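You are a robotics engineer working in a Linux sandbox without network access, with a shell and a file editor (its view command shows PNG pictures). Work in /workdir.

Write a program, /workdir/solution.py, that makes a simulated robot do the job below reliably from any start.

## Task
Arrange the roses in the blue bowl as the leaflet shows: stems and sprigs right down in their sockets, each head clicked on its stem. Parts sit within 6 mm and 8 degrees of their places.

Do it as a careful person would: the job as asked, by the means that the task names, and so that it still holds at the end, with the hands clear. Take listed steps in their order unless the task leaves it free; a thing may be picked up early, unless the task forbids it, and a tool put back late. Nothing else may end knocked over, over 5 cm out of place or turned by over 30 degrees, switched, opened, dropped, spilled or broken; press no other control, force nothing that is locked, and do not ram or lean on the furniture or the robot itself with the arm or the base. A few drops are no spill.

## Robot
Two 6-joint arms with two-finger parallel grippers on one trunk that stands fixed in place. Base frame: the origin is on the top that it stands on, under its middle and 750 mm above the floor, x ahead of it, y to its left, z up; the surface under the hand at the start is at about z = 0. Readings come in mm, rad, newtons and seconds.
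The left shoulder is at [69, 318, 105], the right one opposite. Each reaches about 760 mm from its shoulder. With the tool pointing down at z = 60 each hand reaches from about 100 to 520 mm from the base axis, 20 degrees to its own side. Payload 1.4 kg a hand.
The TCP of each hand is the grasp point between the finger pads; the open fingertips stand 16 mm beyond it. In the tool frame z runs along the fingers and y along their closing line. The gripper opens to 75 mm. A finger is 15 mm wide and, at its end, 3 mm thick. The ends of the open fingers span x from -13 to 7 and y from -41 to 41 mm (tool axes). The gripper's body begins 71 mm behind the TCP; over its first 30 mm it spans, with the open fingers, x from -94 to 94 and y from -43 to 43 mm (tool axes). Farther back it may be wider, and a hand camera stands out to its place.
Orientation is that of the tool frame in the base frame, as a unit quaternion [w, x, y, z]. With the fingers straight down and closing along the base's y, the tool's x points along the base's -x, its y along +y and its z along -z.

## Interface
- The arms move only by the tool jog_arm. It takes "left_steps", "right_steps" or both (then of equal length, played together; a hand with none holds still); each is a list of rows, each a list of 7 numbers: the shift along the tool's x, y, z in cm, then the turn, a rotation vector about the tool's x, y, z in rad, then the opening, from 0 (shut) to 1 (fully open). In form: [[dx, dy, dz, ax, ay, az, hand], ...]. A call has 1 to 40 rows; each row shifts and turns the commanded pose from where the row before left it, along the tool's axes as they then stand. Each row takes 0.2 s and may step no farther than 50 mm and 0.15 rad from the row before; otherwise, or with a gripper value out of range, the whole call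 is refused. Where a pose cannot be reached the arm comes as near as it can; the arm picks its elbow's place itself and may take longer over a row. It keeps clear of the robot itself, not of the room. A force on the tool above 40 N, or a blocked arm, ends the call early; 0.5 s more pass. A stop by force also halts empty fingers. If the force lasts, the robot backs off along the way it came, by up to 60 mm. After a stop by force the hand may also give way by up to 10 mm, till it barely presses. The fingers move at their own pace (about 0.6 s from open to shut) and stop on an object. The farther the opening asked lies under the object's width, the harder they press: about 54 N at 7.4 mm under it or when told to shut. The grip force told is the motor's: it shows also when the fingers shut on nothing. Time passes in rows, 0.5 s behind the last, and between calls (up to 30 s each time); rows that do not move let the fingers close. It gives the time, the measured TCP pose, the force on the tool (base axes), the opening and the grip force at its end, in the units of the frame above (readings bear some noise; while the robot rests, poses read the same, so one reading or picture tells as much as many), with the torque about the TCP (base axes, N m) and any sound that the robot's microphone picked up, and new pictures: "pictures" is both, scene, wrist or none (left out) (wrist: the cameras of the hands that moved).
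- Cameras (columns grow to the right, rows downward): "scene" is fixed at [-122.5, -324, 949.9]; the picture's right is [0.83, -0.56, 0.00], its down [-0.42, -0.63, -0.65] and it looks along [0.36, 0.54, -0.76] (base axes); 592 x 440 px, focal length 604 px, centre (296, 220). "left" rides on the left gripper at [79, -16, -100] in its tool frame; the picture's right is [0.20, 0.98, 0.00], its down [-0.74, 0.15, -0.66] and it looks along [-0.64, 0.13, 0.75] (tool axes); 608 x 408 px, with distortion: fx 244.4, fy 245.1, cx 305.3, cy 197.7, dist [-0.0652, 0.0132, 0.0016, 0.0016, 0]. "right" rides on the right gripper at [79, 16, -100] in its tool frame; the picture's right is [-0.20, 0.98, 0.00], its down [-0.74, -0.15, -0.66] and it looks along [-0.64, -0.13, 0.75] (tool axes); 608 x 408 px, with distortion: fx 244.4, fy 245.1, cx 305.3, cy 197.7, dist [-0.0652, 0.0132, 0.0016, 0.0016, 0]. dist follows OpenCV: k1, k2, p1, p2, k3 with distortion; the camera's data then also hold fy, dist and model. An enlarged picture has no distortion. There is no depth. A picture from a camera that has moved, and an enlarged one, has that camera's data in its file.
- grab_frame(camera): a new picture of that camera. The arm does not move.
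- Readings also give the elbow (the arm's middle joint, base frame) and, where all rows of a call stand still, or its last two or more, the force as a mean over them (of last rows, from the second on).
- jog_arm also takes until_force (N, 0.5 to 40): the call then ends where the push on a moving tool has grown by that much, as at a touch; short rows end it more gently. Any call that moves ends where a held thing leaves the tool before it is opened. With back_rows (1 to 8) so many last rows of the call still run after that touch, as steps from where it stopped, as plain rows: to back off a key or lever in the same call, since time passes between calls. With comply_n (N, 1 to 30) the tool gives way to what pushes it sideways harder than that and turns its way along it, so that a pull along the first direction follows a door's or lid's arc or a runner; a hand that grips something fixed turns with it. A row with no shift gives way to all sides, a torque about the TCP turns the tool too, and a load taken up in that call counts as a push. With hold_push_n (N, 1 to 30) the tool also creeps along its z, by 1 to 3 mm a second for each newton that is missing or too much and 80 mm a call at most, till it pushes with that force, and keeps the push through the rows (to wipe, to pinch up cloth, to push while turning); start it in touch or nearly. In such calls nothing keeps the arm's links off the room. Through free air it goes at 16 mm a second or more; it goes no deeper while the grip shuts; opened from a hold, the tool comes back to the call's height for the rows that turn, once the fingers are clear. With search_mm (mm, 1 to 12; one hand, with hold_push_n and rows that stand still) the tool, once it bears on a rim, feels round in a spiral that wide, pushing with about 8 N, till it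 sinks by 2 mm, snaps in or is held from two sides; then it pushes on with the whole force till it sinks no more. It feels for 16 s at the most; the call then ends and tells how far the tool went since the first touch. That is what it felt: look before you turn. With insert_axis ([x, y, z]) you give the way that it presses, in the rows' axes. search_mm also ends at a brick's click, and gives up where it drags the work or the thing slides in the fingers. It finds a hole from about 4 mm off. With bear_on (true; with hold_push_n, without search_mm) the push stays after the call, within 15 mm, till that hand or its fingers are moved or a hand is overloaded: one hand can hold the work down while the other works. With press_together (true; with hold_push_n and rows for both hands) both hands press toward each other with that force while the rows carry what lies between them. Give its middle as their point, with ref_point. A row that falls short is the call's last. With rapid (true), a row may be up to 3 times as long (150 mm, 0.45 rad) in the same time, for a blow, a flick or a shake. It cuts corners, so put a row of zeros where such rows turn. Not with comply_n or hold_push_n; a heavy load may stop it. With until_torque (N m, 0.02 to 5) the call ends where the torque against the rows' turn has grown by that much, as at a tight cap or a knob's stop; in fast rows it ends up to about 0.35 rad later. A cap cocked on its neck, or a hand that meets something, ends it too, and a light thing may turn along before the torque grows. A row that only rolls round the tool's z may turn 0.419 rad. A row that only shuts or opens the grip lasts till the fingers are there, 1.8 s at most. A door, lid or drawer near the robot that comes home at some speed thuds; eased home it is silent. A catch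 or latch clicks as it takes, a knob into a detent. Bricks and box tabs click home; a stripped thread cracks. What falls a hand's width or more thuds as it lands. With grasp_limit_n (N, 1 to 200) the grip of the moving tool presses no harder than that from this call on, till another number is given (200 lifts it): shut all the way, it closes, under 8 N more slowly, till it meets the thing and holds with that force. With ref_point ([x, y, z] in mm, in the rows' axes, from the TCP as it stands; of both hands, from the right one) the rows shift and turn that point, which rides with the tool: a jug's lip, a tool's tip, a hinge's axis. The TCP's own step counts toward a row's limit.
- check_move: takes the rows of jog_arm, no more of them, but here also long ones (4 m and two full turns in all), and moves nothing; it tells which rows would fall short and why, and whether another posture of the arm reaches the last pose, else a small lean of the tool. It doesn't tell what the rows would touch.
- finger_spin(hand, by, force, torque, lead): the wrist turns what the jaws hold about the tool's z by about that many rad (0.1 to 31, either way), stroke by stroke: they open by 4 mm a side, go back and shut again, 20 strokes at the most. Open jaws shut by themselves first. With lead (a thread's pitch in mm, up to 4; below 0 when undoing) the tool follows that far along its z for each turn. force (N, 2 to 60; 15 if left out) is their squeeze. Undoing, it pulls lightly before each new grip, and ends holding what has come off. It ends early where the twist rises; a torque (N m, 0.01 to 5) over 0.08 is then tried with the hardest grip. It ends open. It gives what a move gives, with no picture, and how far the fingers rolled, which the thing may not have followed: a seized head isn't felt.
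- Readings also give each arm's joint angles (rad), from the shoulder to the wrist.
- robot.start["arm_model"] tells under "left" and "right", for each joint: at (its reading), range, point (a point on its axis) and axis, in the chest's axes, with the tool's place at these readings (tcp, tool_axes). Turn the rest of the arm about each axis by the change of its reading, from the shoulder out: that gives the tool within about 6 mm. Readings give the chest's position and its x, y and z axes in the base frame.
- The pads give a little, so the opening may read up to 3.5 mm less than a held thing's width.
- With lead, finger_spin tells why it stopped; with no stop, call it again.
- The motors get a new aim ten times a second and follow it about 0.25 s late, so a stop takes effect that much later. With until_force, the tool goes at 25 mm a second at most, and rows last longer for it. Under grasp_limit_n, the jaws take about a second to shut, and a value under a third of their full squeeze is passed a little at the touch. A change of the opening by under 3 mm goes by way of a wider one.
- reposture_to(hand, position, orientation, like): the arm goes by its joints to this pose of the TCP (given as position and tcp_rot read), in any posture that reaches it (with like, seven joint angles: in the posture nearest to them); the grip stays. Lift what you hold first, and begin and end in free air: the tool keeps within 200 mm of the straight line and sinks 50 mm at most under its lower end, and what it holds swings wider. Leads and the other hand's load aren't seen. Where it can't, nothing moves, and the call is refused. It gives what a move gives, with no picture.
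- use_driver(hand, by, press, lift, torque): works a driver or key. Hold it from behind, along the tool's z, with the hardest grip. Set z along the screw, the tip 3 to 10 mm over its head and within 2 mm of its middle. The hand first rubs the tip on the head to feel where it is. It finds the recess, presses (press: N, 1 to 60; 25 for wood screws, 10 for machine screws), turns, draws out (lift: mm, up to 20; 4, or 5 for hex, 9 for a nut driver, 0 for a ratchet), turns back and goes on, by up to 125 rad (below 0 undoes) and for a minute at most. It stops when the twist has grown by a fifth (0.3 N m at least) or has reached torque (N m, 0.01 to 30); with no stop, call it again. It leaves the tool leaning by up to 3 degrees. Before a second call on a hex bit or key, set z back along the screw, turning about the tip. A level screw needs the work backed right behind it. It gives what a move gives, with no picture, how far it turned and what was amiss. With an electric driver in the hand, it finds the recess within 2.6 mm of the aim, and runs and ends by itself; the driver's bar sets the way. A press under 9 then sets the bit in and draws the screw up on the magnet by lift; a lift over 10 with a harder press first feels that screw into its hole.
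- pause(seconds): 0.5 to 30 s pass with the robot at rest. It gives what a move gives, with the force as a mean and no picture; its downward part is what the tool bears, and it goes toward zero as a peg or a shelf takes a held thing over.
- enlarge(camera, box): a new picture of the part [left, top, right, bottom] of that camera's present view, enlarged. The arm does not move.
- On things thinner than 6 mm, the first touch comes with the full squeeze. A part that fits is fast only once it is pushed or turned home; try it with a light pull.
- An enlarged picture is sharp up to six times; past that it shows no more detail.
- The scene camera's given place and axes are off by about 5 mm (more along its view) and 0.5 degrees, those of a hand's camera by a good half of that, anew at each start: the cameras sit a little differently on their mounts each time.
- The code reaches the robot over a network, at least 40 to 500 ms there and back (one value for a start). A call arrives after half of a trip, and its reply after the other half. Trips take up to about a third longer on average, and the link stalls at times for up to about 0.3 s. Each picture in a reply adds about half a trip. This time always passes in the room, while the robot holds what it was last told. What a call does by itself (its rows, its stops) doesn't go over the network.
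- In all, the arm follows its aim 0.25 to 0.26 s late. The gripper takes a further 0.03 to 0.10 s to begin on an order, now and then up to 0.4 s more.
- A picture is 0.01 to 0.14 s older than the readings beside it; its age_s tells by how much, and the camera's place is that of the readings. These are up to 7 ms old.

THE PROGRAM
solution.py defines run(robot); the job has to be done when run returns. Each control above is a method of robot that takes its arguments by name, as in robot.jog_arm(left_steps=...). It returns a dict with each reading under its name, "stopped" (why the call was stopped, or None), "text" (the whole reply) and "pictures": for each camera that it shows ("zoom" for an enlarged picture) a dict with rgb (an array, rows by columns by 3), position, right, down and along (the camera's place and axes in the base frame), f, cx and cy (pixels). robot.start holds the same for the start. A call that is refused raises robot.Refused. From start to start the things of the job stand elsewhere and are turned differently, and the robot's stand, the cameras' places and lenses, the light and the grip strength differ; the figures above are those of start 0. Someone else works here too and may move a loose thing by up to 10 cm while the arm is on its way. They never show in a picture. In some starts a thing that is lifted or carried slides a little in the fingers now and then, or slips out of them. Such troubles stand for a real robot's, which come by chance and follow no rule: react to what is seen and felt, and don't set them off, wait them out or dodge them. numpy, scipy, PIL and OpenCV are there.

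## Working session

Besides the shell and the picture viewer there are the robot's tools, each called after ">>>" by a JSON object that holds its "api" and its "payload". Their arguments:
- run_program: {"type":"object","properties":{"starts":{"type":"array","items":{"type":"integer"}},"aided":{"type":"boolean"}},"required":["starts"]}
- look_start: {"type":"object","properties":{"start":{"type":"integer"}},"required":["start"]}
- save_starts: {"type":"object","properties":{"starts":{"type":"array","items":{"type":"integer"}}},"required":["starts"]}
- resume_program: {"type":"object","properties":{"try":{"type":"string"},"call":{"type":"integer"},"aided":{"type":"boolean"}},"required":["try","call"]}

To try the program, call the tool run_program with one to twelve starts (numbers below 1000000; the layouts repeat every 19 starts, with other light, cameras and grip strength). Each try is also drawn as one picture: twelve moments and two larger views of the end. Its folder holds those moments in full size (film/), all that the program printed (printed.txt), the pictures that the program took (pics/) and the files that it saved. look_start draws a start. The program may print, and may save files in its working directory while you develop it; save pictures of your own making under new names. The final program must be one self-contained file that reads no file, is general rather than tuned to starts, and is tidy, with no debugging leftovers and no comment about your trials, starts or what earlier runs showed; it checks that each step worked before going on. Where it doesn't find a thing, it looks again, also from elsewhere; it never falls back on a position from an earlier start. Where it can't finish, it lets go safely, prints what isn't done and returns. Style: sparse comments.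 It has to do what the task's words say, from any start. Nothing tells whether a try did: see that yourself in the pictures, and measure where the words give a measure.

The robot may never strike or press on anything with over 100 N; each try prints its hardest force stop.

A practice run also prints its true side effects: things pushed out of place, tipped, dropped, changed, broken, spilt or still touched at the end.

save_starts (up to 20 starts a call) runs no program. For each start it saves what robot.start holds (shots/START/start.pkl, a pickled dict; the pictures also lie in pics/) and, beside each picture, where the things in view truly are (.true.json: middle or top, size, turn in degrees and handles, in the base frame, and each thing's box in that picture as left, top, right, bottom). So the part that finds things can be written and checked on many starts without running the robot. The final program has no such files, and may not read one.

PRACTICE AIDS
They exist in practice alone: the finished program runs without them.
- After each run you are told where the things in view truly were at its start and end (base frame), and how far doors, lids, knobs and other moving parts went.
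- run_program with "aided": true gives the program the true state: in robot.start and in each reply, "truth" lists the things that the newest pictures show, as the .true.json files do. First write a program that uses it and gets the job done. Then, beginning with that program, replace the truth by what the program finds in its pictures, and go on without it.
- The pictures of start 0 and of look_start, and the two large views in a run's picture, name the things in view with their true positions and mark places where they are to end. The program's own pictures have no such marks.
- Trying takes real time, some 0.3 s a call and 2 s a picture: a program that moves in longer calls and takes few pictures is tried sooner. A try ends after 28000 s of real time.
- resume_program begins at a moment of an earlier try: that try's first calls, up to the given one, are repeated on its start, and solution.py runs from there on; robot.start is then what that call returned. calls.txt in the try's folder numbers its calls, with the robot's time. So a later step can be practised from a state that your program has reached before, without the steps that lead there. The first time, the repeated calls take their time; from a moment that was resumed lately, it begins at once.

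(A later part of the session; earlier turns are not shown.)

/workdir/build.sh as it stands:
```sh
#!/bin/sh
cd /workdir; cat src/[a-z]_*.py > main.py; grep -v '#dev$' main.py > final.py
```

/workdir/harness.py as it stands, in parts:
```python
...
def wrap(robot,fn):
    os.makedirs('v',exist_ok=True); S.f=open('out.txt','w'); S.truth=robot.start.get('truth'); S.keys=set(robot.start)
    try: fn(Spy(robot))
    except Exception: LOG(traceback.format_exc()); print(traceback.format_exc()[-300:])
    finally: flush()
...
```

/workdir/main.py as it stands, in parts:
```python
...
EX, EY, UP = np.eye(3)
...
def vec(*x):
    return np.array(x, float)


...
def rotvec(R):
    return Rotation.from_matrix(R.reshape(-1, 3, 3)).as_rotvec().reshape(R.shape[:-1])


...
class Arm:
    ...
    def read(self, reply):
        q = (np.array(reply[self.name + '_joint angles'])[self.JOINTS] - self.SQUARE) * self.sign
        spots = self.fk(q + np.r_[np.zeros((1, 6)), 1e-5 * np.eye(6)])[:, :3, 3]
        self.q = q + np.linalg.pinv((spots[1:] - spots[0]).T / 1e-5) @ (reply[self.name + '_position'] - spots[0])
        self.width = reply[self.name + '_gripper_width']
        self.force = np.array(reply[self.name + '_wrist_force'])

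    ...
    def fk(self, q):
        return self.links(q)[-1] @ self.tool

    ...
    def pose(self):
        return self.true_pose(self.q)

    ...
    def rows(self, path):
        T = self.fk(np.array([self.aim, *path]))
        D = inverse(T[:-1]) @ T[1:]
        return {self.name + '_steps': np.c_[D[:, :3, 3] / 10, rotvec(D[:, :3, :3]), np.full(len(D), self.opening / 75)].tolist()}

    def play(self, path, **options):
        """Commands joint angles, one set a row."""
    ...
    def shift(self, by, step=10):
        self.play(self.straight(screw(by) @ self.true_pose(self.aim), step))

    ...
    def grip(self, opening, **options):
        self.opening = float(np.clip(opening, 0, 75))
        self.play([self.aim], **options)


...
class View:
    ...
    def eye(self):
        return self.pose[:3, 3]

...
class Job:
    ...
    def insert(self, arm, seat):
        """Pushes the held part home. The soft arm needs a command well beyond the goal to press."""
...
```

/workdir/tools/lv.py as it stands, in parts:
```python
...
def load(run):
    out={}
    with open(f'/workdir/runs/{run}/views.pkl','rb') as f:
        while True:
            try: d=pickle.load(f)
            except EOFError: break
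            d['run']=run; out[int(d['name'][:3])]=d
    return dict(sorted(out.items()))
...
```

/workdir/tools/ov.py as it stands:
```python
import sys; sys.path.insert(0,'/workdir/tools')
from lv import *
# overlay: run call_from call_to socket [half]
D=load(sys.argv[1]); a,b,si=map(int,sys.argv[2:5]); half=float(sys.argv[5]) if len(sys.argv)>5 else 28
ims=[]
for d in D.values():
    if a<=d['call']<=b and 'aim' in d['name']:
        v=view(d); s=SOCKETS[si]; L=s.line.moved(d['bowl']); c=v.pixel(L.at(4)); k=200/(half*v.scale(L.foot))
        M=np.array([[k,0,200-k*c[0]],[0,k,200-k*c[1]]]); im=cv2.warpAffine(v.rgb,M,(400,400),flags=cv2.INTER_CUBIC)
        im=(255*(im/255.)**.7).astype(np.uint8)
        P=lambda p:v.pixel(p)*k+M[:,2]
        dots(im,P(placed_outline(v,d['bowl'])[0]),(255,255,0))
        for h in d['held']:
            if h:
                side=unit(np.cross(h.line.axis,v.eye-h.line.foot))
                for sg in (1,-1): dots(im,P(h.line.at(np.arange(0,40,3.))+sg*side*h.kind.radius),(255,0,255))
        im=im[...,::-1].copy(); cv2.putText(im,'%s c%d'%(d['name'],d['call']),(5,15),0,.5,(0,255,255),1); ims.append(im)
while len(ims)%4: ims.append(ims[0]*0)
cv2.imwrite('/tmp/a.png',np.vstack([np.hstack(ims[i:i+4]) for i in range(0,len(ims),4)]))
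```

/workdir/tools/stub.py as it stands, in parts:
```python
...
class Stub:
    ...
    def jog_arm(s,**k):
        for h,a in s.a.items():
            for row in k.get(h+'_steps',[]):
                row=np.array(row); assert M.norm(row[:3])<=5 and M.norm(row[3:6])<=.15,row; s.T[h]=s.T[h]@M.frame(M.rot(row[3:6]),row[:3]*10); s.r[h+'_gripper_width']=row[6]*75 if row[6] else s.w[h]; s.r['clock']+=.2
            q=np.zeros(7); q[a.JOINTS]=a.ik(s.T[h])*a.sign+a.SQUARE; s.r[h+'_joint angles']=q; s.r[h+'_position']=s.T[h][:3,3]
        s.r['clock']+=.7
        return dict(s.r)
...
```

```bash
cd /workdir && python3 - <<'E'
import sys; sys.path.insert(0,'tools')
from lv import *
D=load('013_start30')
for k,d in D.items():
    if 1660<=d['call']<=1775: print(k,d['name'],d['call'],np.round(d['pose'][:3,3]),[np.round(t[:3,3]) for t in d['tools']])
E
sed -n 1665,1725p runs/013_start30/calls.txt | cut -c1-160
```

```text
580 580_aim_r 1660 [411.  -1. 269.] [array([219.,  90., 202.]), array([320.,  92., 284.])]
581 581_bowl_s 1674 [-125. -414.  858.] [array([186., 612., 233.]), array([ 399., -377.,  236.])]
582 582_pre_r 1692 [251. -30. 179.] [array([188., 616., 233.]), array([346.,   2.,  94.])]
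583 583_aim_r 1702 [166.  52. 332.] [array([237., 183., 257.]), array([203.,  88., 211.])]
584 584_aim_l 1703 [232. 310. 264.] [array([237., 183., 257.]), array([203.,  88., 211.])]
585 585_aim_s 1704 [-125. -414.  858.] [array([237., 183., 257.]), array([203.,  88., 211.])]
586 586_aim_l 1707 [ 22. 176. 119.] [array([139., 134., 146.]), array([203.,  88., 211.])]
587 587_aim_l 1712 [150. 248. 183.] [array([163., 141., 114.]), array([203.,  88., 211.])]
588 588_bowl_s 1719 [-126. -414.  857.] [array([163., 141., 114.]), array([ 397., -380.,  236.])]
589 589_cal_l 1725 [134. 232. 304.] [array([241., 230., 234.]), array([ 397., -380.,  237.])]
590 590_wide_l 1726 [134. 232. 304.] [array([241., 230., 234.]), array([ 397., -380.,  237.])]
591 591_cal_l 1729 [ 80. 130. 256.] [array([203., 130., 218.]), array([ 397., -380.,  237.])]
592 592_wide_l 1730 [ 81. 131. 257.] [array([203., 130., 218.]), array([ 397., -380.,  237.])]
593 593_cal_l 1733 [231. 388. 258.] [array([279., 274., 225.]), array([ 397., -380.,  237.])]
594 594_wide_l 1734 [232. 388. 259.] [array([279., 274., 225.]), array([ 397., -380.,  237.])]
595 595_cal_l 1737 [360. 225. 367.] [array([414., 266., 261.]), array([ 397., -380.,  238.])]
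596 596_wide_l 1738 [359. 222. 367.] [array([414., 266., 261.]), array([ 397., -380.,  238.])]
597 597_cal_l 1741 [365. 128. 365.] [array([436., 144., 261.]), array([ 397., -380.,  238.])]
598 598_wide_l 1742 [366. 132. 367.] [array([436., 144., 261.]), array([ 397., -380.,  238.])]
599 599_wide_l 1745 [229. 229. 308.] [array([201., 159., 204.]), array([ 397., -380.,  238.])]
600 600_cal_r 1750 [190.  26. 305.] [array([185., 611., 228.]), array([281.,  85., 232.])]
601 601_wide_r 1751 [189.  27. 304.] [array([185., 611., 228.]), array([281.,  85., 231.])]
602 602_cal_r 1754 [403. -91. 297.] [array([185., 611., 229.]), array([366.,  27., 259.])]
603 603_wide_r 1755 [403. -93. 296.] [array([185., 611., 229.]), array([366.,  27., 259.])]
604 604_cal_r 1758 [ 91.  89. 257.] [array([185., 611., 229.]), array([198., 153., 215.])]
605 605_wide_r 1759 [ 90.  90. 257.] [array([185., 611., 229.]), array([198., 153., 215.])]
606 606_wide_r 1762 [359.  84. 369.] [array([185., 611., 229.]), array([427.,  63., 259.])]
607 607_cal_r 1765 [100.  29. 335.] [array([185., 611., 229.]), array([160., 105., 247.])]
608 608_wide_r 1766 [100.  30. 335.] [array([185., 611., 229.]), array([160., 105., 246.])]
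609 609_wide_s 1769 [-125. -414.  858.] [array([185., 611., 229.]), array([ 399., -379.,  235.])]
610 610_wide_s 1770 [-125. -414.  858.] [array([185., 611., 229.]), array([ 399., -379.,  235.])]
611 611_bowl_s 1773 [-126. -414.  857.] [array([185., 611., 229.]), array([ 399., -379.,  235.])]
1665 2313.4 s jog_arm
1666 2314.2 s jog_arm
1667 2315.1 s jog_arm
1668 2315.7 s check_move
1669 2324.3 s jog_arm
1670 2324.4 s check_move
1671 2326.2 s jog_arm
1672 2326.4 s check_move
1673 2332.8 s jog_arm
1674 2332.9 s enlarge
1675 2334.5 s check_move
1676 2343.1 s jog_arm
1677 2343.2 s check_move
1678 2351.8 s jog_arm
1679 2351.9 s check_move
1680 2355.1 s jog_arm
1681 2355.2 s check_move
1682 2358.0 s jog_arm
1683 2359.5 s jog_arm
1684 2360.9 s jog_arm
1685 2362.9 s jog_arm
1686 2363.7 s check_move
1687 2372.3 s jog_arm
1688 2372.4 s check_move
1689 2374.4 s jog_arm
1690 2374.8 s check_move
1691 2379.8 s jog_arm
1692 2379.9 s enlarge
1693 2380.2 s check_move
1694 2383.2 s jog_arm
1695 2385.2 s jog_arm
1696 2390.8 s jog_arm
1697 2392.8 s jog_arm
1698 2393.3 s check_move
1699 2400.8 s jog_arm
1700 2401.0 s check_move
1701 2406.8 s jog_arm
1702 2406.9 s enlarge
1703 2407.1 s enlarge
1704 2407.3 s enlarge
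1705 2408.6 s check_move
1706 2414.7 s jog_arm
1707 2414.8 s enlarge
1708 2415.8 s check_move
1709 2424.4 s jog_arm
1710 2424.5 s check_move
1711 2425.7 s jog_arm
1712 2425.8 s enlarge
1713 2426.7 s jog_arm
1714 2427.5 s jog_arm
1715 2428.5 s jog_arm
1716 2429.3 s jog_arm
1717 2435.7 s check_move
1718 2439.9 s jog_arm
1719 2440.0 s enlarge
1720 2440.7 s check_move
1721 2441.0 s check_move
1722 2449.7 s jog_arm
1723 2449.8 s check_move
1724 2450.8 s jog_arm
1725 2450.9 s enlarge
```

```bash
cd /workdir && python3 tools/lv.py 3 .7 013_start30 581 582 583 585 588 609 584 586 587
```

```text
(no output)
```

View /tmp/a.png

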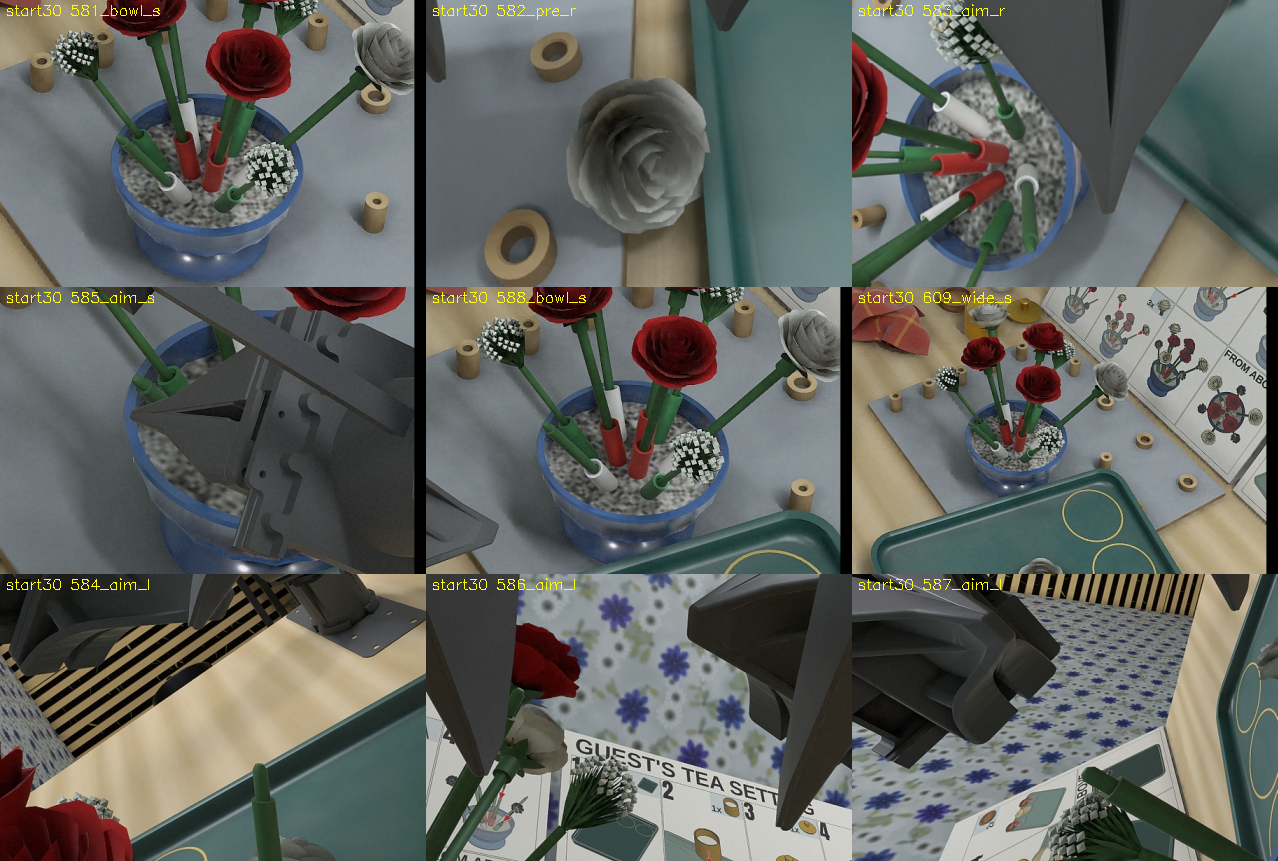

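```bash
cd /workdir && sed -n 436,560p runs/013_start30/out.txt | cut -c1-200
```

```text
[611 913s cpu76] plan white head [487.5  207.49   9.08] 0.47 left 28.00 4
[616 924s cpu76] sight 0.50 [-1.5   0.75  0.  ]
[619 930s cpu76] settle left 1 [ 0.2  -0.07 -1.88]
[620 931s cpu76] grip 46.50
[621 933s cpu77] stage 4 left 17.35 3.71
[623 938s cpu77] route left [18.77 20.98] 14 3
[628 948s cpu77]   sight 0 [(1, 1.65), (7, 1.7), (0, -0.21)] [(78, 0.43), (111, -0.1), (122, -2.98)]
[629 948s cpu77]   sight 1 [(1, 0.84), (7, 0.87), (0, 0.5)] [(78, -1.01), (111, -1.01), (122, 0.74)]
[629 948s cpu77] align [ 2.25 -4.17  1.59] slant 3.3 height 24.9 [-2.61 -0.21 -0.03] [-0.49 -0.   -0.87] 
[631 953s cpu77] settle left 1 [-1.18 -1.02 -0.97]
[632 953s cpu77]   sight 0 [(1, 0.28), (7, 0.16), (0, -1.27)] [(78, 0.23), (111, 0.68), (122, -1.24)]
[633 953s cpu77]   sight 1 [(1, 0.51), (7, 0.45), (0, 1.24)] [(78, 0.03), (111, 0.27), (122, 0.99)]
[633 953s cpu77] align [-1.2  -0.41 -0.76] slant 1.8 height 7.0 [-3.7 -0.2  0.5] [-0.53 -0.   -0.85] 
[635 955s cpu77]   sight 0 [(1, 0.3), (7, -0.0), (0, -1.51)] [(78, -0.13), (111, -0.03), (122, -1.27)]
[636 955s cpu78]   sight 1 [(1, 0.55), (7, 0.29), (0, 0.74)] [(78, -0.05), (111, 0.23), (122, 0.99)]
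[636 955s cpu78] align [0.11 0.48 0.06] slant 1.4 height 6.9 [-4.12 -0.08  1.17] [-0.54 -0.   -0.84] 
[637 957s cpu78] push -3 reached -2.8 [0.54 0.98 0.31] [-2.1 -1.8  2.6] 46.50  
[638 958s cpu78] push 8 reached 6.6 [0.51 0.86 0.3 ] [-2.5 -0.1  1.1] 46.50   
[639 960s cpu78] push 13 reached 9.4 [ 3.69 -0.43  2.36] [-2.4 -1.1  3.7] 46.50    
[640 961s cpu78] push 18 reached 10.0 [ 6.16 -3.32  4.02] [-1.8  0.8  4.7] 46.50     
[641 963s cpu78] push 18 reached 10.0 [ 6.41 -3.44  4.19] [-0.3  0.5  3.1] 46.50      
[642 964s cpu78] push 24 reached 10.4 [ 8.22 -5.46  5.4 ] [-5.   2.3  8.4] 46.50       
[643 967s cpu78] push 30 reached 11.5 [  8.55 -16.09   5.92] [-6.7  2.1  4.7] 46.50        
[645 969s cpu78]   sight 0 [(1, -0.04), (7, 0.02), (0, -1.54)] [(78, 7.26), (111, 8.45), (122, 2.59)]
[646 969s cpu78]   sight 1 [(1, 0.55), (7, 0.22), (0, 1.99)] [(78, 1.04), (111, 1.45), (122, -0.99)]
[646 969s cpu78] align [-0.18 12.92  0.14] slant 1.9 height 21.3 [-5.02 -0.36  1.28] [-0.58 -0.02 -0.82] 
[649 974s cpu78]   sight 0 [(1, 0.52), (7, 0.11), (0, -2.01)] [(78, 0.31), (111, 0.4), (122, -0.88)]
[650 974s cpu78]   sight 1 [(1, 0.05), (7, -0.36), (0, 1.48)] [(78, -0.22), (111, 0.04), (122, 1.22)]
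[650 974s cpu78] align [-0.17  0.01 -0.11] slant 1.7 height 6.0 [-5.11 -0.5   1.45] [-0.6  -0.02 -0.8 ] 
[651 975s cpu78] push -3 reached -6.3 [0.82 0.04 0.52] [-1.  -0.2  1.5] 46.50  
[652 977s cpu78] push 8 reached 6.2 [1.35 0.69 0.87] [-1.3 -0.6  1.5] 46.50   
[653 978s cpu78] push 13 reached 7.9 [ 2.98 -2.25  1.85] [-1.2 -0.1  2.2] 46.50    
[654 979s cpu78] push 18 reached 8.8 [ 4.49 -2.4   2.8 ] [-1.8  0.9  5.6] 46.50     
[655 982s cpu78] push 18 reached 9.0 [ 5.24 -3.98  3.25] [-2.8 -0.7  3.7] 46.50      
[656 983s cpu78] push 24 reached 9.7 [ 5.54 -5.14  3.42] [-4.   0.8  5.4] 46.50       
[657 985s cpu78] push 30 reached 10.7 [  7.66 -12.88   4.62] [-4.6  2.2  6.9] 46.50        
[659 987s cpu78]   sight 0 [(1, 0.3), (7, 0.08), (0, -1.81)] [(78, 6.38), (111, 7.42), (122, 2.5)]
[660 987s cpu78]   sight 1 [(1, 1.09), (7, 0.6), (0, 1.24)] [(78, 1.52), (111, 2.12), (122, -0.98)]
[660 987s cpu78] align [-4.65 10.71 -2.2 ] slant 0.9 height 20.4 [-5.8  -0.67  2.38] [-0.62 -0.04 -0.79] 
[663 992s cpu78]   sight 0 [(1, 0.45), (7, 0.01), (0, -1.82)] [(78, 0.17), (111, 0.24), (122, -1.12)]
[664 992s cpu78]   sight 1 [(1, 0.13), (7, -0.41), (0, 1.71)] [(78, -0.12), (111, 0.04), (122, 1.21)]
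[664 992s cpu78] align [-0.85 -0.17 -0.54] slant 1.3 height 7.2 [-5.8  -0.85  2.28] [-0.63 -0.04 -0.77] 
[665 994s cpu78] push -3 reached -3.7 [0.2  0.71 0.17] [-0.5 -1.2 -0.2] 46.50  
[666 995s cpu78] push 8 reached 5.8 [1.31 0.06 0.82] [-0.9 -0.3  1.5] 46.50   
[667 997s cpu78] push 13 reached 7.2 [ 3.27 -2.18  1.92] [-1.5 -0.7  2.9] 46.50    
[668 998s cpu78] push 18 reached 8.6 [ 5.15 -3.18  3.04] [-2.6 -0.2  3.5] 46.50     
[669 1000s cpu78] push 18 reached 9.2 [ 4.85 -4.91  2.75] [0.1 3.4 1.3] 46.50      
[670 1001s cpu78] push 24 reached 9.9 [ 6.33 -5.8   3.62] [-8.9  1.5  5. ] 46.50       
[671 1004s cpu78] push 30 reached 10.9 [  8.77 -13.4    4.69] [-6.9 -0.3  7.8] 46.50        
[673 1006s cpu78]   sight 0 [(1, 0.43), (7, -0.06), (0, -1.61)] [(78, 5.62), (111, 6.52), (122, 2.98)]
[674 1006s cpu78]   sight 1 [(1, 0.69), (7, 0.1), (0, 1.48)] [(78, 2.89), (111, 3.54), (122, -2.19)]
[674 1006s cpu78] align [-3.1  10.48 -0.77] slant 0.9 height 21.3 [-6.04 -0.85  2.51] [-0.64 -0.04 -0.77] 
[677 1010s cpu78]   sight 0 [(1, 0.58), (7, -0.03), (0, -1.84)] [(78, 0.09), (111, 0.18), (122, -1.14)]
[678 1010s cpu78]   sight 1 [(1, 0.6), (7, -0.03), (0, 1.45)] [(78, -0.03), (111, 0.11), (122, 1.19)]
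[678 1010s cpu78] align [-0.31 -0.79 -0.27] slant 1.0 height 6.8 [-6.13 -0.89  2.81] [-0.65 -0.05 -0.76] 
[679 1012s cpu78] push -3 reached -4.2 [0.99 1.   0.71] [-2.   0.1  1.2] 46.50  
[680 1014s cpu78] push 8 reached 6.1 [ 1.74 -0.94  0.97] [-1.1  0.2  2.2] 46.50   
[681 1015s cpu78] push 13 reached 7.1 [ 3.94 -3.02  2.11] [-3.  -0.6  3.3] 46.50    
[682 1016s cpu78] push 18 reached 8.2 [ 4.81 -3.79  2.57] [-2.1 -0.4  3.4] 46.50     
[683 1018s cpu78] push 18 reached 9.0 [ 5.65 -4.64  3.  ] [-3.6  2.   1.8] 46.50      
[684 1019s cpu78] push 24 reached 9.8 [ 6.78 -5.79  3.57] [-4.7  0.4  6.1] 46.50       
[685 1022s cpu78] push 30 reached 10.7 [  9.21 -13.54   4.27] [-5.8  0.1  6. ] 46.50        
[687 1024s cpu79]   sight 0 [(1, 0.47), (7, -0.05), (0, -1.62)] [(78, 5.49), (111, 6.49), (122, 2.8)]
[688 1024s cpu79]   sight 1 [(1, 0.88), (7, 0.24), (0, 1.47)] [(78, 2.21), (111, 2.56), (122, -1.68)]
[688 1024s cpu79] align [-1.15  8.28  0.5 ] slant 0.9 height 21.2 [-6.44 -0.91  3.18] [-0.66 -0.05 -0.75] 
[691 1028s cpu79]   sight 0 [(1, 0.62), (7, 0.02), (0, -1.85)] [(78, 0.93), (111, 0.91), (122, -0.91)]
[692 1028s cpu79]   sight 1 [(1, 0.78), (7, 0.15), (0, 1.67)] [(82, -0.1), (111, -0.03), (122, 1.18)]
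[692 1028s cpu79] align [-0.63  0.32 -0.35] slant 1.6 height 7.4 [-6.8  -1.03  3.63] [-0.67 -0.06 -0.74] 
[693 1030s cpu79] push -3 reached -2.5 [0.79 0.88 0.61] [-1.  -0.5  1.9] 46.50  
[694 1032s cpu79] push 8 reached 6.4 [2.04 0.45 1.32] [ 0.1 -1.2  1.8] 46.50   
[695 1033s cpu79] push 13 reached 7.2 [ 4.14 -0.94  2.43] [-1.8 -0.3  2.1] 46.50    
[696 1034s cpu79] push 18 reached 8.4 [ 6.17 -3.47  3.35] [-2.9 -0.3  4. ] 46.50     
[697 1036s cpu79] push 18 reached 9.5 [ 6.44 -3.48  3.52] [-1.6  0.2  3.2] 46.50      
[698 1038s cpu79] push 24 reached 10.1 [ 7.68 -5.14  4.06] [-5.4  0.7  5.4] 46.50       
[699 1040s cpu79] push 30 reached 10.8 [  9.78 -11.9    4.45] [-4.7  2.   6.2] 46.50        
[700 1042s cpu79] TROUBLE the white head does not go home
[702 1044s cpu79] route left [20.11 95.75] 29 2
[711 1059s cpu80] bowl [311.95 169.95   0.  ] 18.71
[711 1059s cpu80] stage 4 left 15.64 3.29
[713 1064s cpu82] route left [95.46 20.98] 41 2
[718 1076s cpu82]   sight 0 [] []
[719 1076s cpu82]   sight 1 [(1, -1.02), (7, -1.73), (0, -0.98)] [(78, -3.26), (111, -3.31), (122, 0.75)]
[720 1076s cpu82]   sight 2 [] []
[723 1080s cpu82]   sight 3 [] []
[723 1080s cpu82] align [2.67 2.69 2.33] slant 2.4 height 18.4 [-4.91 -2.56  3.34] [-0.65 -0.08 -0.76] 
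[726 1084s cpu82]   sight 0 [] []
[727 1084s cpu82]   sight 1 [] []
[728 1084s cpu82]   sight 2 [] []
[731 1089s cpu82]   sight 3 [(1, 1.63), (7, 1.02), (0, 0.26)] [(78, -4.16), (111, -4.51), (122, 2.22)]
[734 1092s cpu83]   sight 4 [] []
[734 1092s cpu83] align [ 6.55 -1.37  3.26] slant 2.0 height 5.9 [-5.24 -2.39  3.27] [-0.62 -0.11 -0.78] 
[737 1096s cpu83]   sight 0 [] []
[738 1096s cpu83]   sight 1 [] []
[739 1096s cpu83]   sight 2 [] []
[742 1100s cpu83]   sight 3 [(1, -1.79), (7, -2.1), (0, 0.25)] [(78, -1.98), (111, -1.94), (122, 0.5)]
[745 1103s cpu83]   sight 4 [] []
[745 1103s cpu83] align [ 0.6  -0.06  0.32] slant 0.6 height 7.4 [-3.93 -3.7   2.09] [-0.61 -0.12 -0.78] 
[746 1105s cpu83] push -3 reached -3.9 [1.02 0.68 0.79] [-1.4 -1.3  1.2] 46.50  
[747 1106s cpu83] push 8 reached 6.3 [ 0.36 -0.28  0.12] [-1.4 -0.5  0.6] 46.50   
[748 1108s cpu83] push 13 reached 13.4 [0.34 0.13 0.23] [-2.  -5.   2.8] 46.50    
[749 1109s cpu83] push 18 reached 17.5 [0.49 0.04 0.29] [-2.  -4.4  3.2] 46.50     
[751 1110s cpu83]   sight 0 [] []
[752 1110s cpu83]   sight 1 [] []
[753 1110s cpu83]   sight 2 [] []
[756 1116s cpu84]   sight 3 [(1, 2.08), (7, 1.8), (0, -0.5)] [(81, 0.72), (111, 0.7), (122, -0.25)]
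[759 1120s cpu84]   sight 4 [] []
[759 1120s cpu84] align [0.18 0.02 0.11] slant 2.1 height 21.8 [-4.5  -2.88  3.05] [-0.6  -0.13 -0.79] [-0.57  2.2   0.36]
[762 1124s cpu84]   sight 0 [] []
[763 1124s cpu84]   sight 1 [] []
[764 1124s cpu84]   sight 2 [] []
[767 1129s cpu84]   sight 3 [(1, 0.16), (7, 0.0), (0, -0.25)] [(78, 0.35), (111, 0.29), (122, -0.25)]
[770 1132s cpu85]   sight 4 [] []
[770 1132s cpu85] align [-0.29  2.2   0.53] slant 0.5 height 6.7 [-4.25 -2.96  3.18] [-0.59 -0.14 -0.8 ] [-0.55  2.2   0.38]
[771 1134s cpu85] push -3 reached -2.9 [0.51 0.32 0.39] [-2.7 -1.3  1.8] 46.50  
[772 1136s cpu85] push 8 reached 8.2 [1.3  1.14 1.1 ] [-2.9 -4.8  4. ] 46.50   
[773 1137s cpu85] push 13 reached 12.4 [0.46 1.27 0.66] [-1.4 -1.7  1. ] 46.50    
[774 1138s cpu85] push 18 reached 18.7 [0.28 1.59 0.66] [-0.5 -0.2  1.3] 46.50     
[776 1139s cpu85]   sight 0 [] []
[777 1139s cpu85]   sight 1 [] []
[778 1139s cpu85]   sight 2 [] []
[781 1142s cpu85]   sight 3 [(1, -0.74), (7, -0.84), (0, -1.25)] [(79, -1.24), (111, -1.25), (122, -0.25)]
[784 1145s cpu85]   sight 4 [] []
[784 1145s cpu85] align [0.36 2.94 1.14] slant 0.6 height 21.0 [-2.96 -3.33  3.82] [-0.59 -0.14 -0.8 ] [ 0.53 -2.2  -0.39]
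[786 1148s cpu85]   sight 0 [] []
[787 1148s cpu85]   sight 1 [] []
```

```bash
cd /workdir && cat > solution.py <<'E'
import sys, pickle
sys.path.insert(0,'/workdir')
import harness, main
from main import *
def go(robot):
    job=Job(robot); a=job.arms[1]; out=[]; rnd=np.random.default_rng(0)
    def rec():
        r=robot.jog_arm(**a.rows([a.aim]*4)); a.read(r)
        out.append(dict(aim=a.aim,q=a.q,f=r['right_wrist_force'],t=r['right_ft_torque'],text=r['text']))
    a.grip(0)
    a.shift(vec(-120,-30,0),30); rec()
    for k in range(12):
        q=a.aim; a.play([q+rnd.normal(0,.02,6)]); rec(); a.play([q]); rec()
    a.shift((16-a.pose[2,3]-8)*UP,10); rec(); base=a.aim
    for k in range(40):
        a.play([base]); a.play([base+rnd.normal(0,1,6)*vec(.01,.01,.01,.04,.04,.04)]); rec()
    a.play([base]); a.shift(60*UP)
    a.robot=None; a.mate=None
    pickle.dump((a,out),open('k.pkl','wb'))
def run(robot): harness.wrap(robot,go)
E
./build.sh
```

```text
(no output)
```

>>> {"api": "run_program", "payload": {"starts": [0]}}

```text
start 0: the program ran to its end; ended at 176 s after 175 calls; force stops 0; side effects: none; picture: runs/014_start0/film.png
truly, at the start (base frame, mm): rose stem middle [242.0, 361.0, 69.0], turned -90.0 degrees; rose stem middle [294.0, 361.0, 69.0], turned -90.0 degrees; green sprig middle [497.0, 292.0, 68.0], turned -90.0 degrees; rose stem middle [346.0, 361.0, 69.0], turned -90.0 degrees; rose stem middle [398.0, 361.0, 69.0], turned -90.0 degrees; green sprig middle [427.0, 301.0, 68.0], turned -93.0 degrees; rose stem middle [450.0, 361.0, 69.0], turned -90.0 degrees; rose stem middle [502.0, 361.0, 69.0], turned -90.0 degrees; green sprig middle [422.0, 126.0, 68.0], turned -90.0 degrees; red rose head middle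 [146.0, 67.0, 22.0], turned -57.0 degrees; white rose head middle [330.0, 54.0, 30.0], turned -50.0 degrees; red rose head middle [496.0, 54.0, 30.0], turned -10.0 degrees; white rose head middle [413.0, 54.0, 30.0], turned 30.0 degrees; red rose head middle [496.0, 137.0, 30.0], turned 70.0 degrees; white rose head middle [484.0, 233.0, 30.0], turned 68.0 degrees; red cloth napkin middle [305.0, 558.0, 20.0], its own corners [[343.0, 545.0, 1.0], [339.0, 443.0, 1.0], [367.0, 500.0, 24.0], [301.0, 664.0, 1.0]], 20% lying open
truly, at the end (base frame, mm): rose stem middle [242.0, 361.0, 69.0], turned -90.0 degrees; rose stem middle [294.0, 361.0, 69.0], turned -90.0 degrees; green sprig middle [497.0, 292.0, 68.0], turned -90.0 degrees; rose stem middle [346.0, 361.0, 69.0], turned -90.0 degrees; rose stem middle [398.0, 361.0, 69.0], turned -90.0 degrees; green sprig middle [427.0, 301.0, 68.0], turned -93.0 degrees; rose stem middle [450.0, 361.0, 69.0], turned -90.0 degrees; rose stem middle [502.0, 361.0, 69.0], turned -90.0 degrees; green sprig middle [422.0, 126.0, 68.0], turned -90.0 degrees; red rose head middle [146.0, 67.0, 22.0], turned -57.0 degrees; white rose head middle [330.0, 54.0, 30.0], turned -50.0 degrees; red rose head middle [496.0, 54.0, 30.0], turned -10.0 degrees; white rose head middle [413.0, 54.0, 30.0], turned 30.0 degrees; red rose head middle [496.0, 137.0, 30.0], turned 70.0 degrees; white rose head middle [484.0, 233.0, 30.0], turned 68.0 degrees; red cloth napkin middle [305.0, 558.0, 20.0], its own corners [[343.0, 545.0, 1.0], [339.0, 443.0, 1.0], [367.0, 500.0, 24.0], [301.0, 664.0, 1.0]], 20% lying open
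```

```bash
cd /workdir && cat > /tmp/k.py <<'E'
import sys,pickle; sys.path.insert(0,'/workdir')
from main import *
np.set_printoptions(precision=2,suppress=True,linewidth=200)
a,out=pickle.load(open('runs/014_start0/k.pkl','rb'))
print(out[30]['text'])
def jac(q):
    T=a.fk(q+np.r_[np.zeros((1,6)),1e-5*np.eye(6)])
    return np.c_[(T[1:,:3,3]-T[0,:3,3])/1e-5/1000, rotvec(T[1:,:3,:3]@T[0,:3,:3].T)/1e-5]
tau=np.array([-jac(d['q'])@np.r_[d['f'],d['t']] for d in out]); dq=np.array([d['aim']-d['q'] for d in out])
for i in range(6):
    for sl,name in ((slice(0,25),'free'),(slice(25,None),'touch')):
        k,b=np.polyfit(dq[sl,i],tau[sl,i],1); r=tau[sl,i]-k*dq[sl,i]-b
        print(i,name,'k %.1f b %.2f rms %.3f'%(k,b,r.std()),'dq sd %.4f max %.4f'%(dq[sl,i].std(),abs(dq[sl,i]).max()))
E
python3 /tmp/k.py
```

```text
clock: 72.9
left_position: [188.7, 626.5, 106.9]
left_tcp_rot: [0.005, -0.004, 1.0, 0.007]
left_wrist_force: [0.3, 1.0, 0.5]
left_mean force: [0.0, -0.3, -0.05]
left_ft_torque: [-0.02, 0.02, 0.02]
left_gripper_width: 74.9
left_grasp_force: 0.0
left_joint angles: [-1.086, 0.361, 0.0, 1.468, 1.297, 1.569, -1.08]
left_elbow: [112.9, 400.0, 351.8]
right_position: [277.4, -323.8, 15.1]
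right_tcp_rot: [-0.019, 0.02, 1.0, 0.0]
right_wrist_force: [-1.3, 0.4, 3.5]
right_mean force: [-1.6, 0.19, 3.76]
right_ft_torque: [0.07, 0.11, -0.03]
right_gripper_width: 0.0
right_grasp_force: 42.0
right_joint angles: [-0.098, 0.101, 0.0, 2.18, 0.897, 1.573, -0.056]
right_elbow: [105.9, -304.0, 368.1]
right joints allow a turn about the tool's z of: [2.269, -2.094]
chest position: [-0.1, 0.0, 104.9]
chest axes: [[1.0, 0.0, 0.0], [0.0, 1.0, 0.0], [0.0, 0.0, 1.0]]
0 free k 6.4 b -0.04 rms 0.111 dq sd 0.0031 max 0.0071
0 touch k 44.5 b -0.02 rms 0.175 dq sd 0.0037 max 0.0088
1 free k 3.2 b 0.02 rms 0.157 dq sd 0.0042 max 0.0103
1 touch k 47.9 b 0.18 rms 0.347 dq sd 0.0087 max 0.0315
2 free k 54.0 b 0.03 rms 0.301 dq sd 0.0039 max 0.0087
2 touch k 78.7 b 0.16 rms 0.422 dq sd 0.0072 max 0.0184
3 free k 2.3 b 0.03 rms 0.229 dq sd 0.0053 max 0.0104
3 touch k 10.1 b -0.06 rms 0.287 dq sd 0.0370 max 0.1444
4 free k 3.6 b 0.03 rms 0.093 dq sd 0.0038 max 0.0065
4 touch k 7.9 b 0.01 rms 0.110 dq sd 0.0204 max 0.0574
5 free k -0.6 b -0.01 rms 0.037 dq sd 0.0040 max 0.0103
5 touch k 6.2 b -0.02 rms 0.035 dq sd 0.0056 max 0.0116
```

```bash
cd /workdir && python3 tools/ov.py 013_start30 191 222 5 24
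```

```text
(no output)
```

View /tmp/a.png

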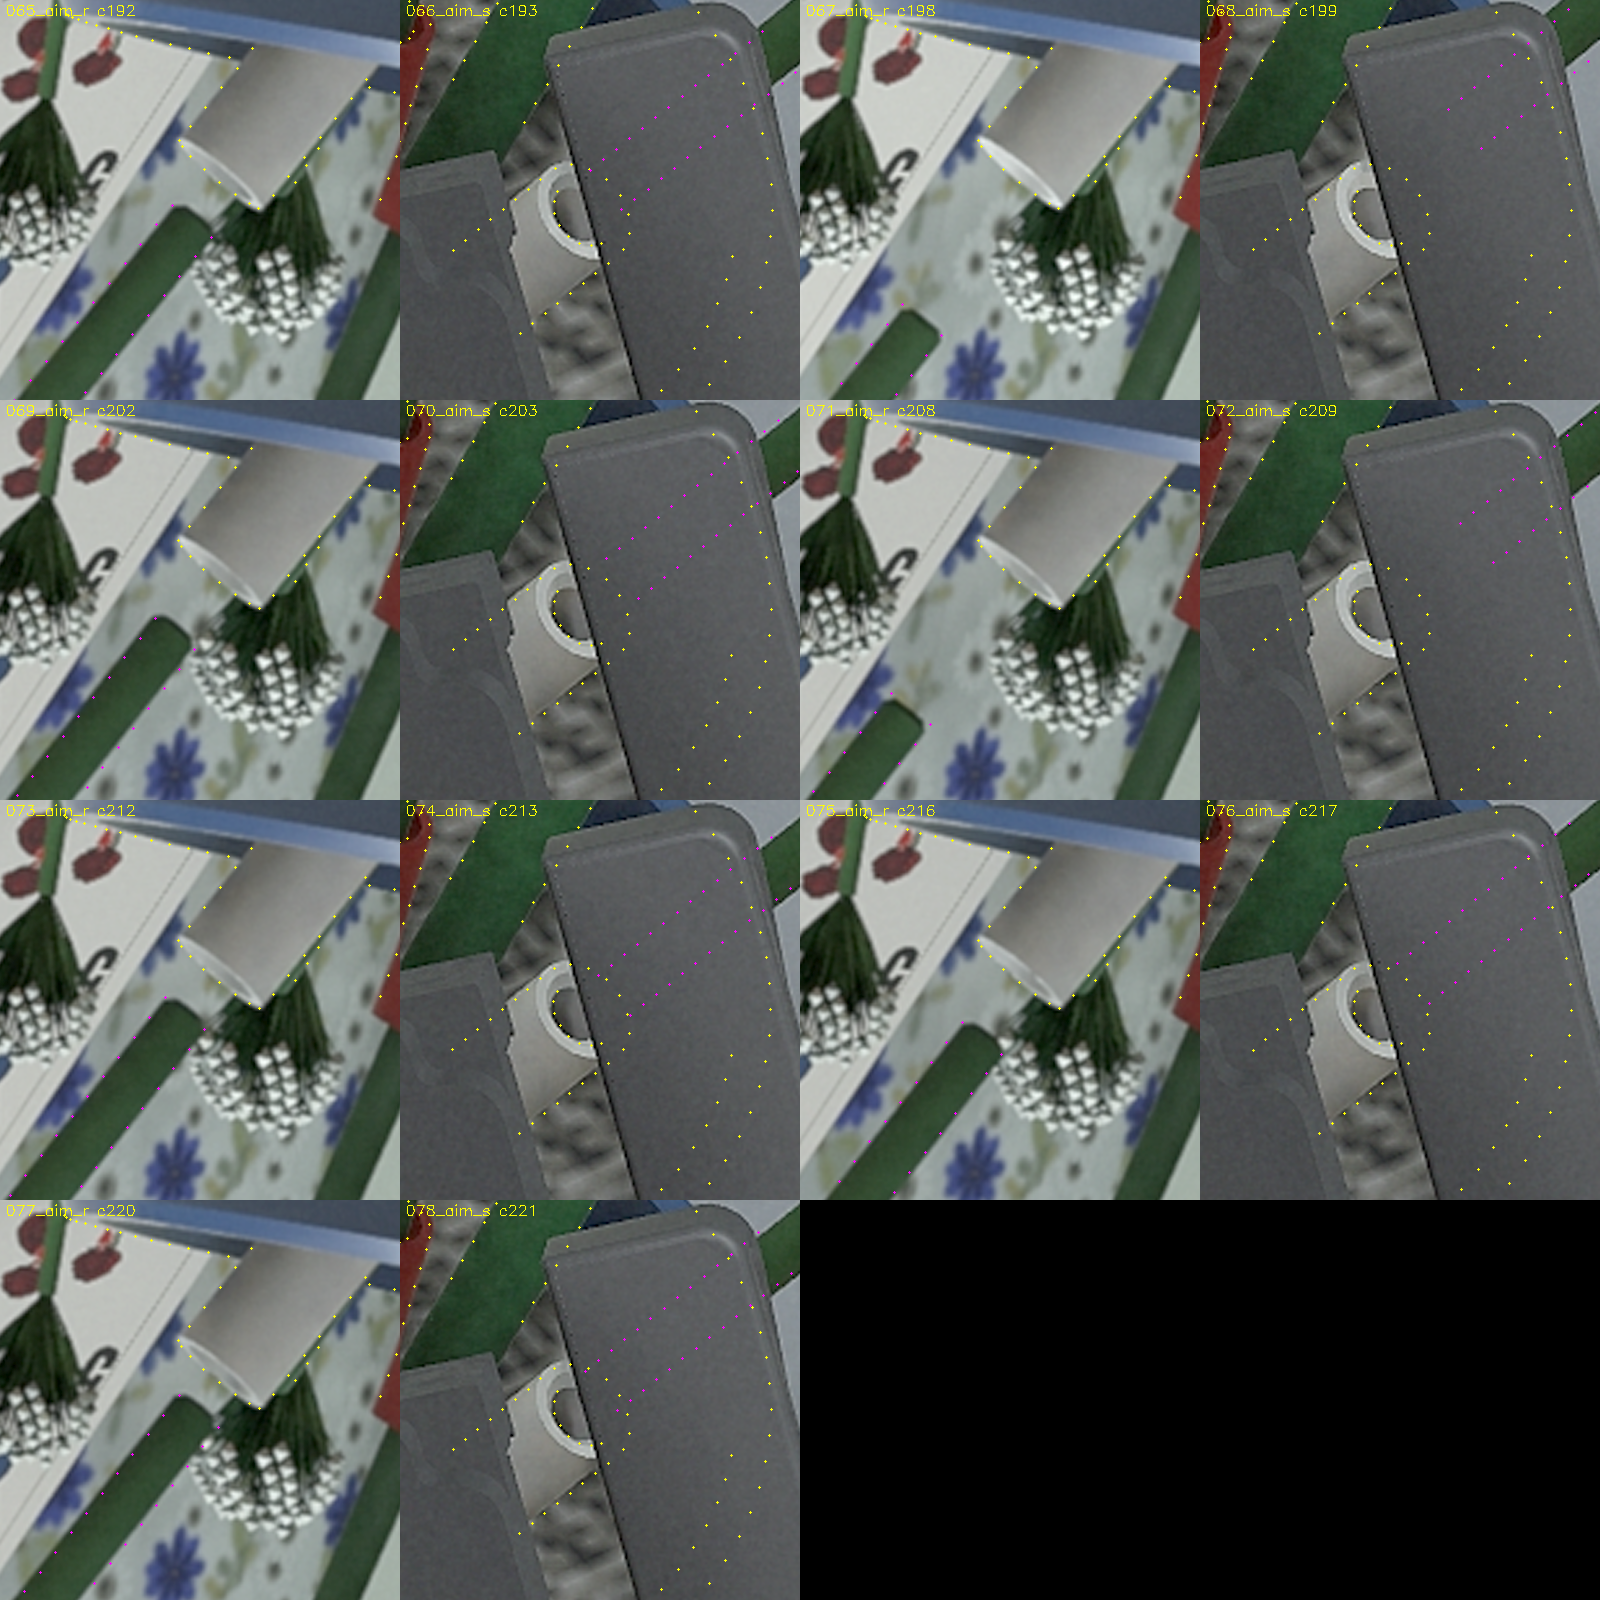

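```bash
cd /workdir && grep -n -E "TROUBLE|put down|plan|stage|seated|bowl|reply|False" runs/013_start46/out.txt | cut -c1-150 | head -70; grep -n "^\[2[0-4][0-9] " runs/013_start46/out.txt | grep -v "  sight" | cut -c1-170 | head -50
```

```text
1:[2 0s cpu1] bowl [323.   204.48   0.  ] 0.37
27:[62 78s cpu20] plan stem [245.96 359.91   8.  ] 0.57 left 36.00 0
30:[69 103s cpu20] stage 0 left 15.75 3.94
45:[90 130s cpu21] seated stem 0
46:[90 130s cpu23] plan stem [404.35 362.71   8.  ] 0.67 left 36.00 2
49:[99 148s cpu23] stage 2 left 19.98 3.81
65:[120 179s cpu24] seated stem 2
66:[120 179s cpu25] plan stem [509.91 364.18   8.  ] 0.67 left 36.00 1
69:[129 200s cpu25] stage 1 left 19.73 3.92
84:[149 229s cpu26] seated stem 1
85:[149 229s cpu28] plan stem [299.33 362.02   8.  ] 0.17 left 52.00 5
89:[158 249s cpu29] stage 5 left 6.81 3.89
117:[190 295s cpu30] seated stem 5
118:[190 295s cpu31] plan stem [457.2  364.15   8.  ] 0.67 left 36.00 3
122:[199 316s cpu32] stage 3 left 19.96 3.86
136:[217 342s cpu33] seated stem 3
137:[217 342s cpu33] plan stem [352.23 363.18   8.  ] 0.67 left 36.00 4
140:[227 360s cpu33] stage 4 left 18.30 3.66
145:[236 383s cpu34] fix right 0 False 0.00
146:[236 383s cpu35] fix right 10 False 12.60
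148:[239 387s cpu35] fix right 0 False 0.00
149:[239 387s cpu35] fix right 10 False 12.06
154:[243 392s cpu35] fix right 0 False 0.00
155:[243 392s cpu36] fix right 10 False 12.06
158:[247 395s cpu36] fix right 0 False 0.00
159:[247 395s cpu36] fix right 10 False 12.06
163:[251 400s cpu36] fix right 0 False 0.00
164:[251 400s cpu37] fix right 10 False 12.06
173:[260 411s cpu37] seated stem 4
174:[260 411s cpu38] plan sprig [429.6  125.36   8.  ] 0.49 left 28.00 8
178:[268 430s cpu39] stage 8 left 15.70 3.21
200:[303 501s cpu44] seated sprig 8
201:[303 501s cpu45] plan sprig [432.65 299.13   8.  ] 0.54 left 28.00 7
204:[310 515s cpu45] stage 7 left 16.80 3.93
220:[331 547s cpu47] seated sprig 7
221:[331 547s cpu47] TROUBLE no sprig is within reach
243:[383 621s cpu61] TROUBLE no sprig is within reach
265:[431 698s cpu76] TROUBLE no sprig is within reach
287:[479 782s cpu93] TROUBLE no sprig is within reach
308:[527 860s cpu111] TROUBLE no sprig is within reach
330:[575 939s cpu133] plan sprig [470.17 250.86   7.14] 0.00 left 90.00 6
333:[581 965s cpu134] TROUBLE something is in the way of the left hand
355:[632 1038s cpu150] TROUBLE no sprig is within reach
377:[680 1119s cpu166] TROUBLE no sprig is within reach
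400:[728 1193s cpu183] plan red head [502.26 136.73   8.93] 0.70 left 44.00 2
404:[736 1220s cpu183] stage 2 left 18.13 3.85
415:[754 1247s cpu184] seated red head 2
416:[754 1247s cpu185] plan red head [503.02  53.64   8.83] 0.70 left 44.00 0
419:[764 1267s cpu186] stage 0 left 18.89 3.94
430:[782 1290s cpu187] seated red head 0
431:[782 1290s cpu187] plan red head [257.49  86.48  10.29] 0.53 left 52.00 1
435:[792 1312s cpu188] stage 1 left 16.55 3.94
447:[812 1347s cpu188] seated red head 1
448:[812 1347s cpu190] plan white head [418.46  52.73  13.38] 0.49 right 44.00 5
452:[820 1364s cpu191] stage 5 right 19.59 3.90
472:[848 1398s cpu192] seated white head 5
473:[848 1398s cpu193] plan white head [337.64  53.23   9.33] 0.67 left 44.00 3
478:[860 1425s cpu194] stage 3 left 19.77 3.86
517:[912 1499s cpu196] seated white head 3
518:[912 1499s cpu197] plan white head [499.52 220.4   10.43] 0.46 left 28.00 4
522:[922 1522s cpu198] stage 4 left 15.90 3.59
607:[1016 1662s cpu201] TROUBLE the white head does not go home
609:[1029 1685s cpu202] bowl [322.67 186.78   0.  ] 13.82
610:[1029 1685s cpu203] stage 4 left 17.21 3.83
638:[1066 1736s cpu205] TROUBLE the white head does not come to lie over its seat
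640:[1076 1761s cpu207] stage 4 left 14.61 3.83
699:[1145 1866s cpu209] seated white head 4
701:[1161 1894s cpu212] bowl [323.77 184.09   0.  ] 16.19
126:[205 326s cpu32] align [-5.19 -2.87  2.92] slant 0.7 height 24.4 [ 3.   -0.79 -2.77] [-0.58  0.01 -0.81] 
130:[209 331s cpu33] align [ 1.12 -0.14 -0.25] slant 0.3 height 7.4 [ 2.82 -0.06 -3.25] [-0.58  0.01 -0.81] 
131:[210 333s cpu33] push -3 reached -3.1 [-2.13  1.41 -0.1 ] [ 1.6 -0.1  0.9] 5.00  
132:[211 336s cpu33] push 13 reached 12.4 [-0.75 -0.37  0.4 ] [ 2.4  0.9 -0.2] 5.00   
133:[212 338s cpu33] push 34.60 reached 27.9 [-0.53 -0.22  0.26] [3.7 2.8 5.9] 5.00    
134:[217 342s cpu33] stands stem 3 2 2
135:[217 342s cpu33] lean [3, 3] [ 0.69  3.62 -1.05]
136:[217 342s cpu33] seated stem 3
137:[217 342s cpu33] plan stem [352.23 363.18   8.  ] 0.67 left 36.00 4
138:[222 351s cpu33] sight [ 0.26 -2.3  -0.  ]
139:[226 358s cpu33] grip 5.00
140:[227 360s cpu33] stage 4 left 18.30 3.66
144:[233 373s cpu34] route right [48.33 15.51] 29 4
145:[236 383s cpu34] fix right 0 False 0.00
146:[236 383s cpu35] fix right 10 False 12.60
148:[239 387s cpu35] fix right 0 False 0.00
149:[239 387s cpu35] fix right 10 False 12.06
151:[239 387s cpu35] align [2.46 3.27 1.43] slant 0.4 height 25.8 [ 0.72  0.15 -5.  ] [-0.59  0.01 -0.81] 
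152:[241 392s cpu35] settle left 1 [ 0.59  2.   -0.29]
154:[243 392s cpu35] fix right 0 False 0.00
155:[243 392s cpu36] fix right 10 False 12.06
158:[247 395s cpu36] fix right 0 False 0.00
159:[247 395s cpu36] fix right 10 False 12.06
161:[247 395s cpu36] align [0.86 1.27 0.5 ] slant 0.9 height 7.5 [ 0.22 -0.41 -5.51] [-0.58 -0.   -0.81] 
```

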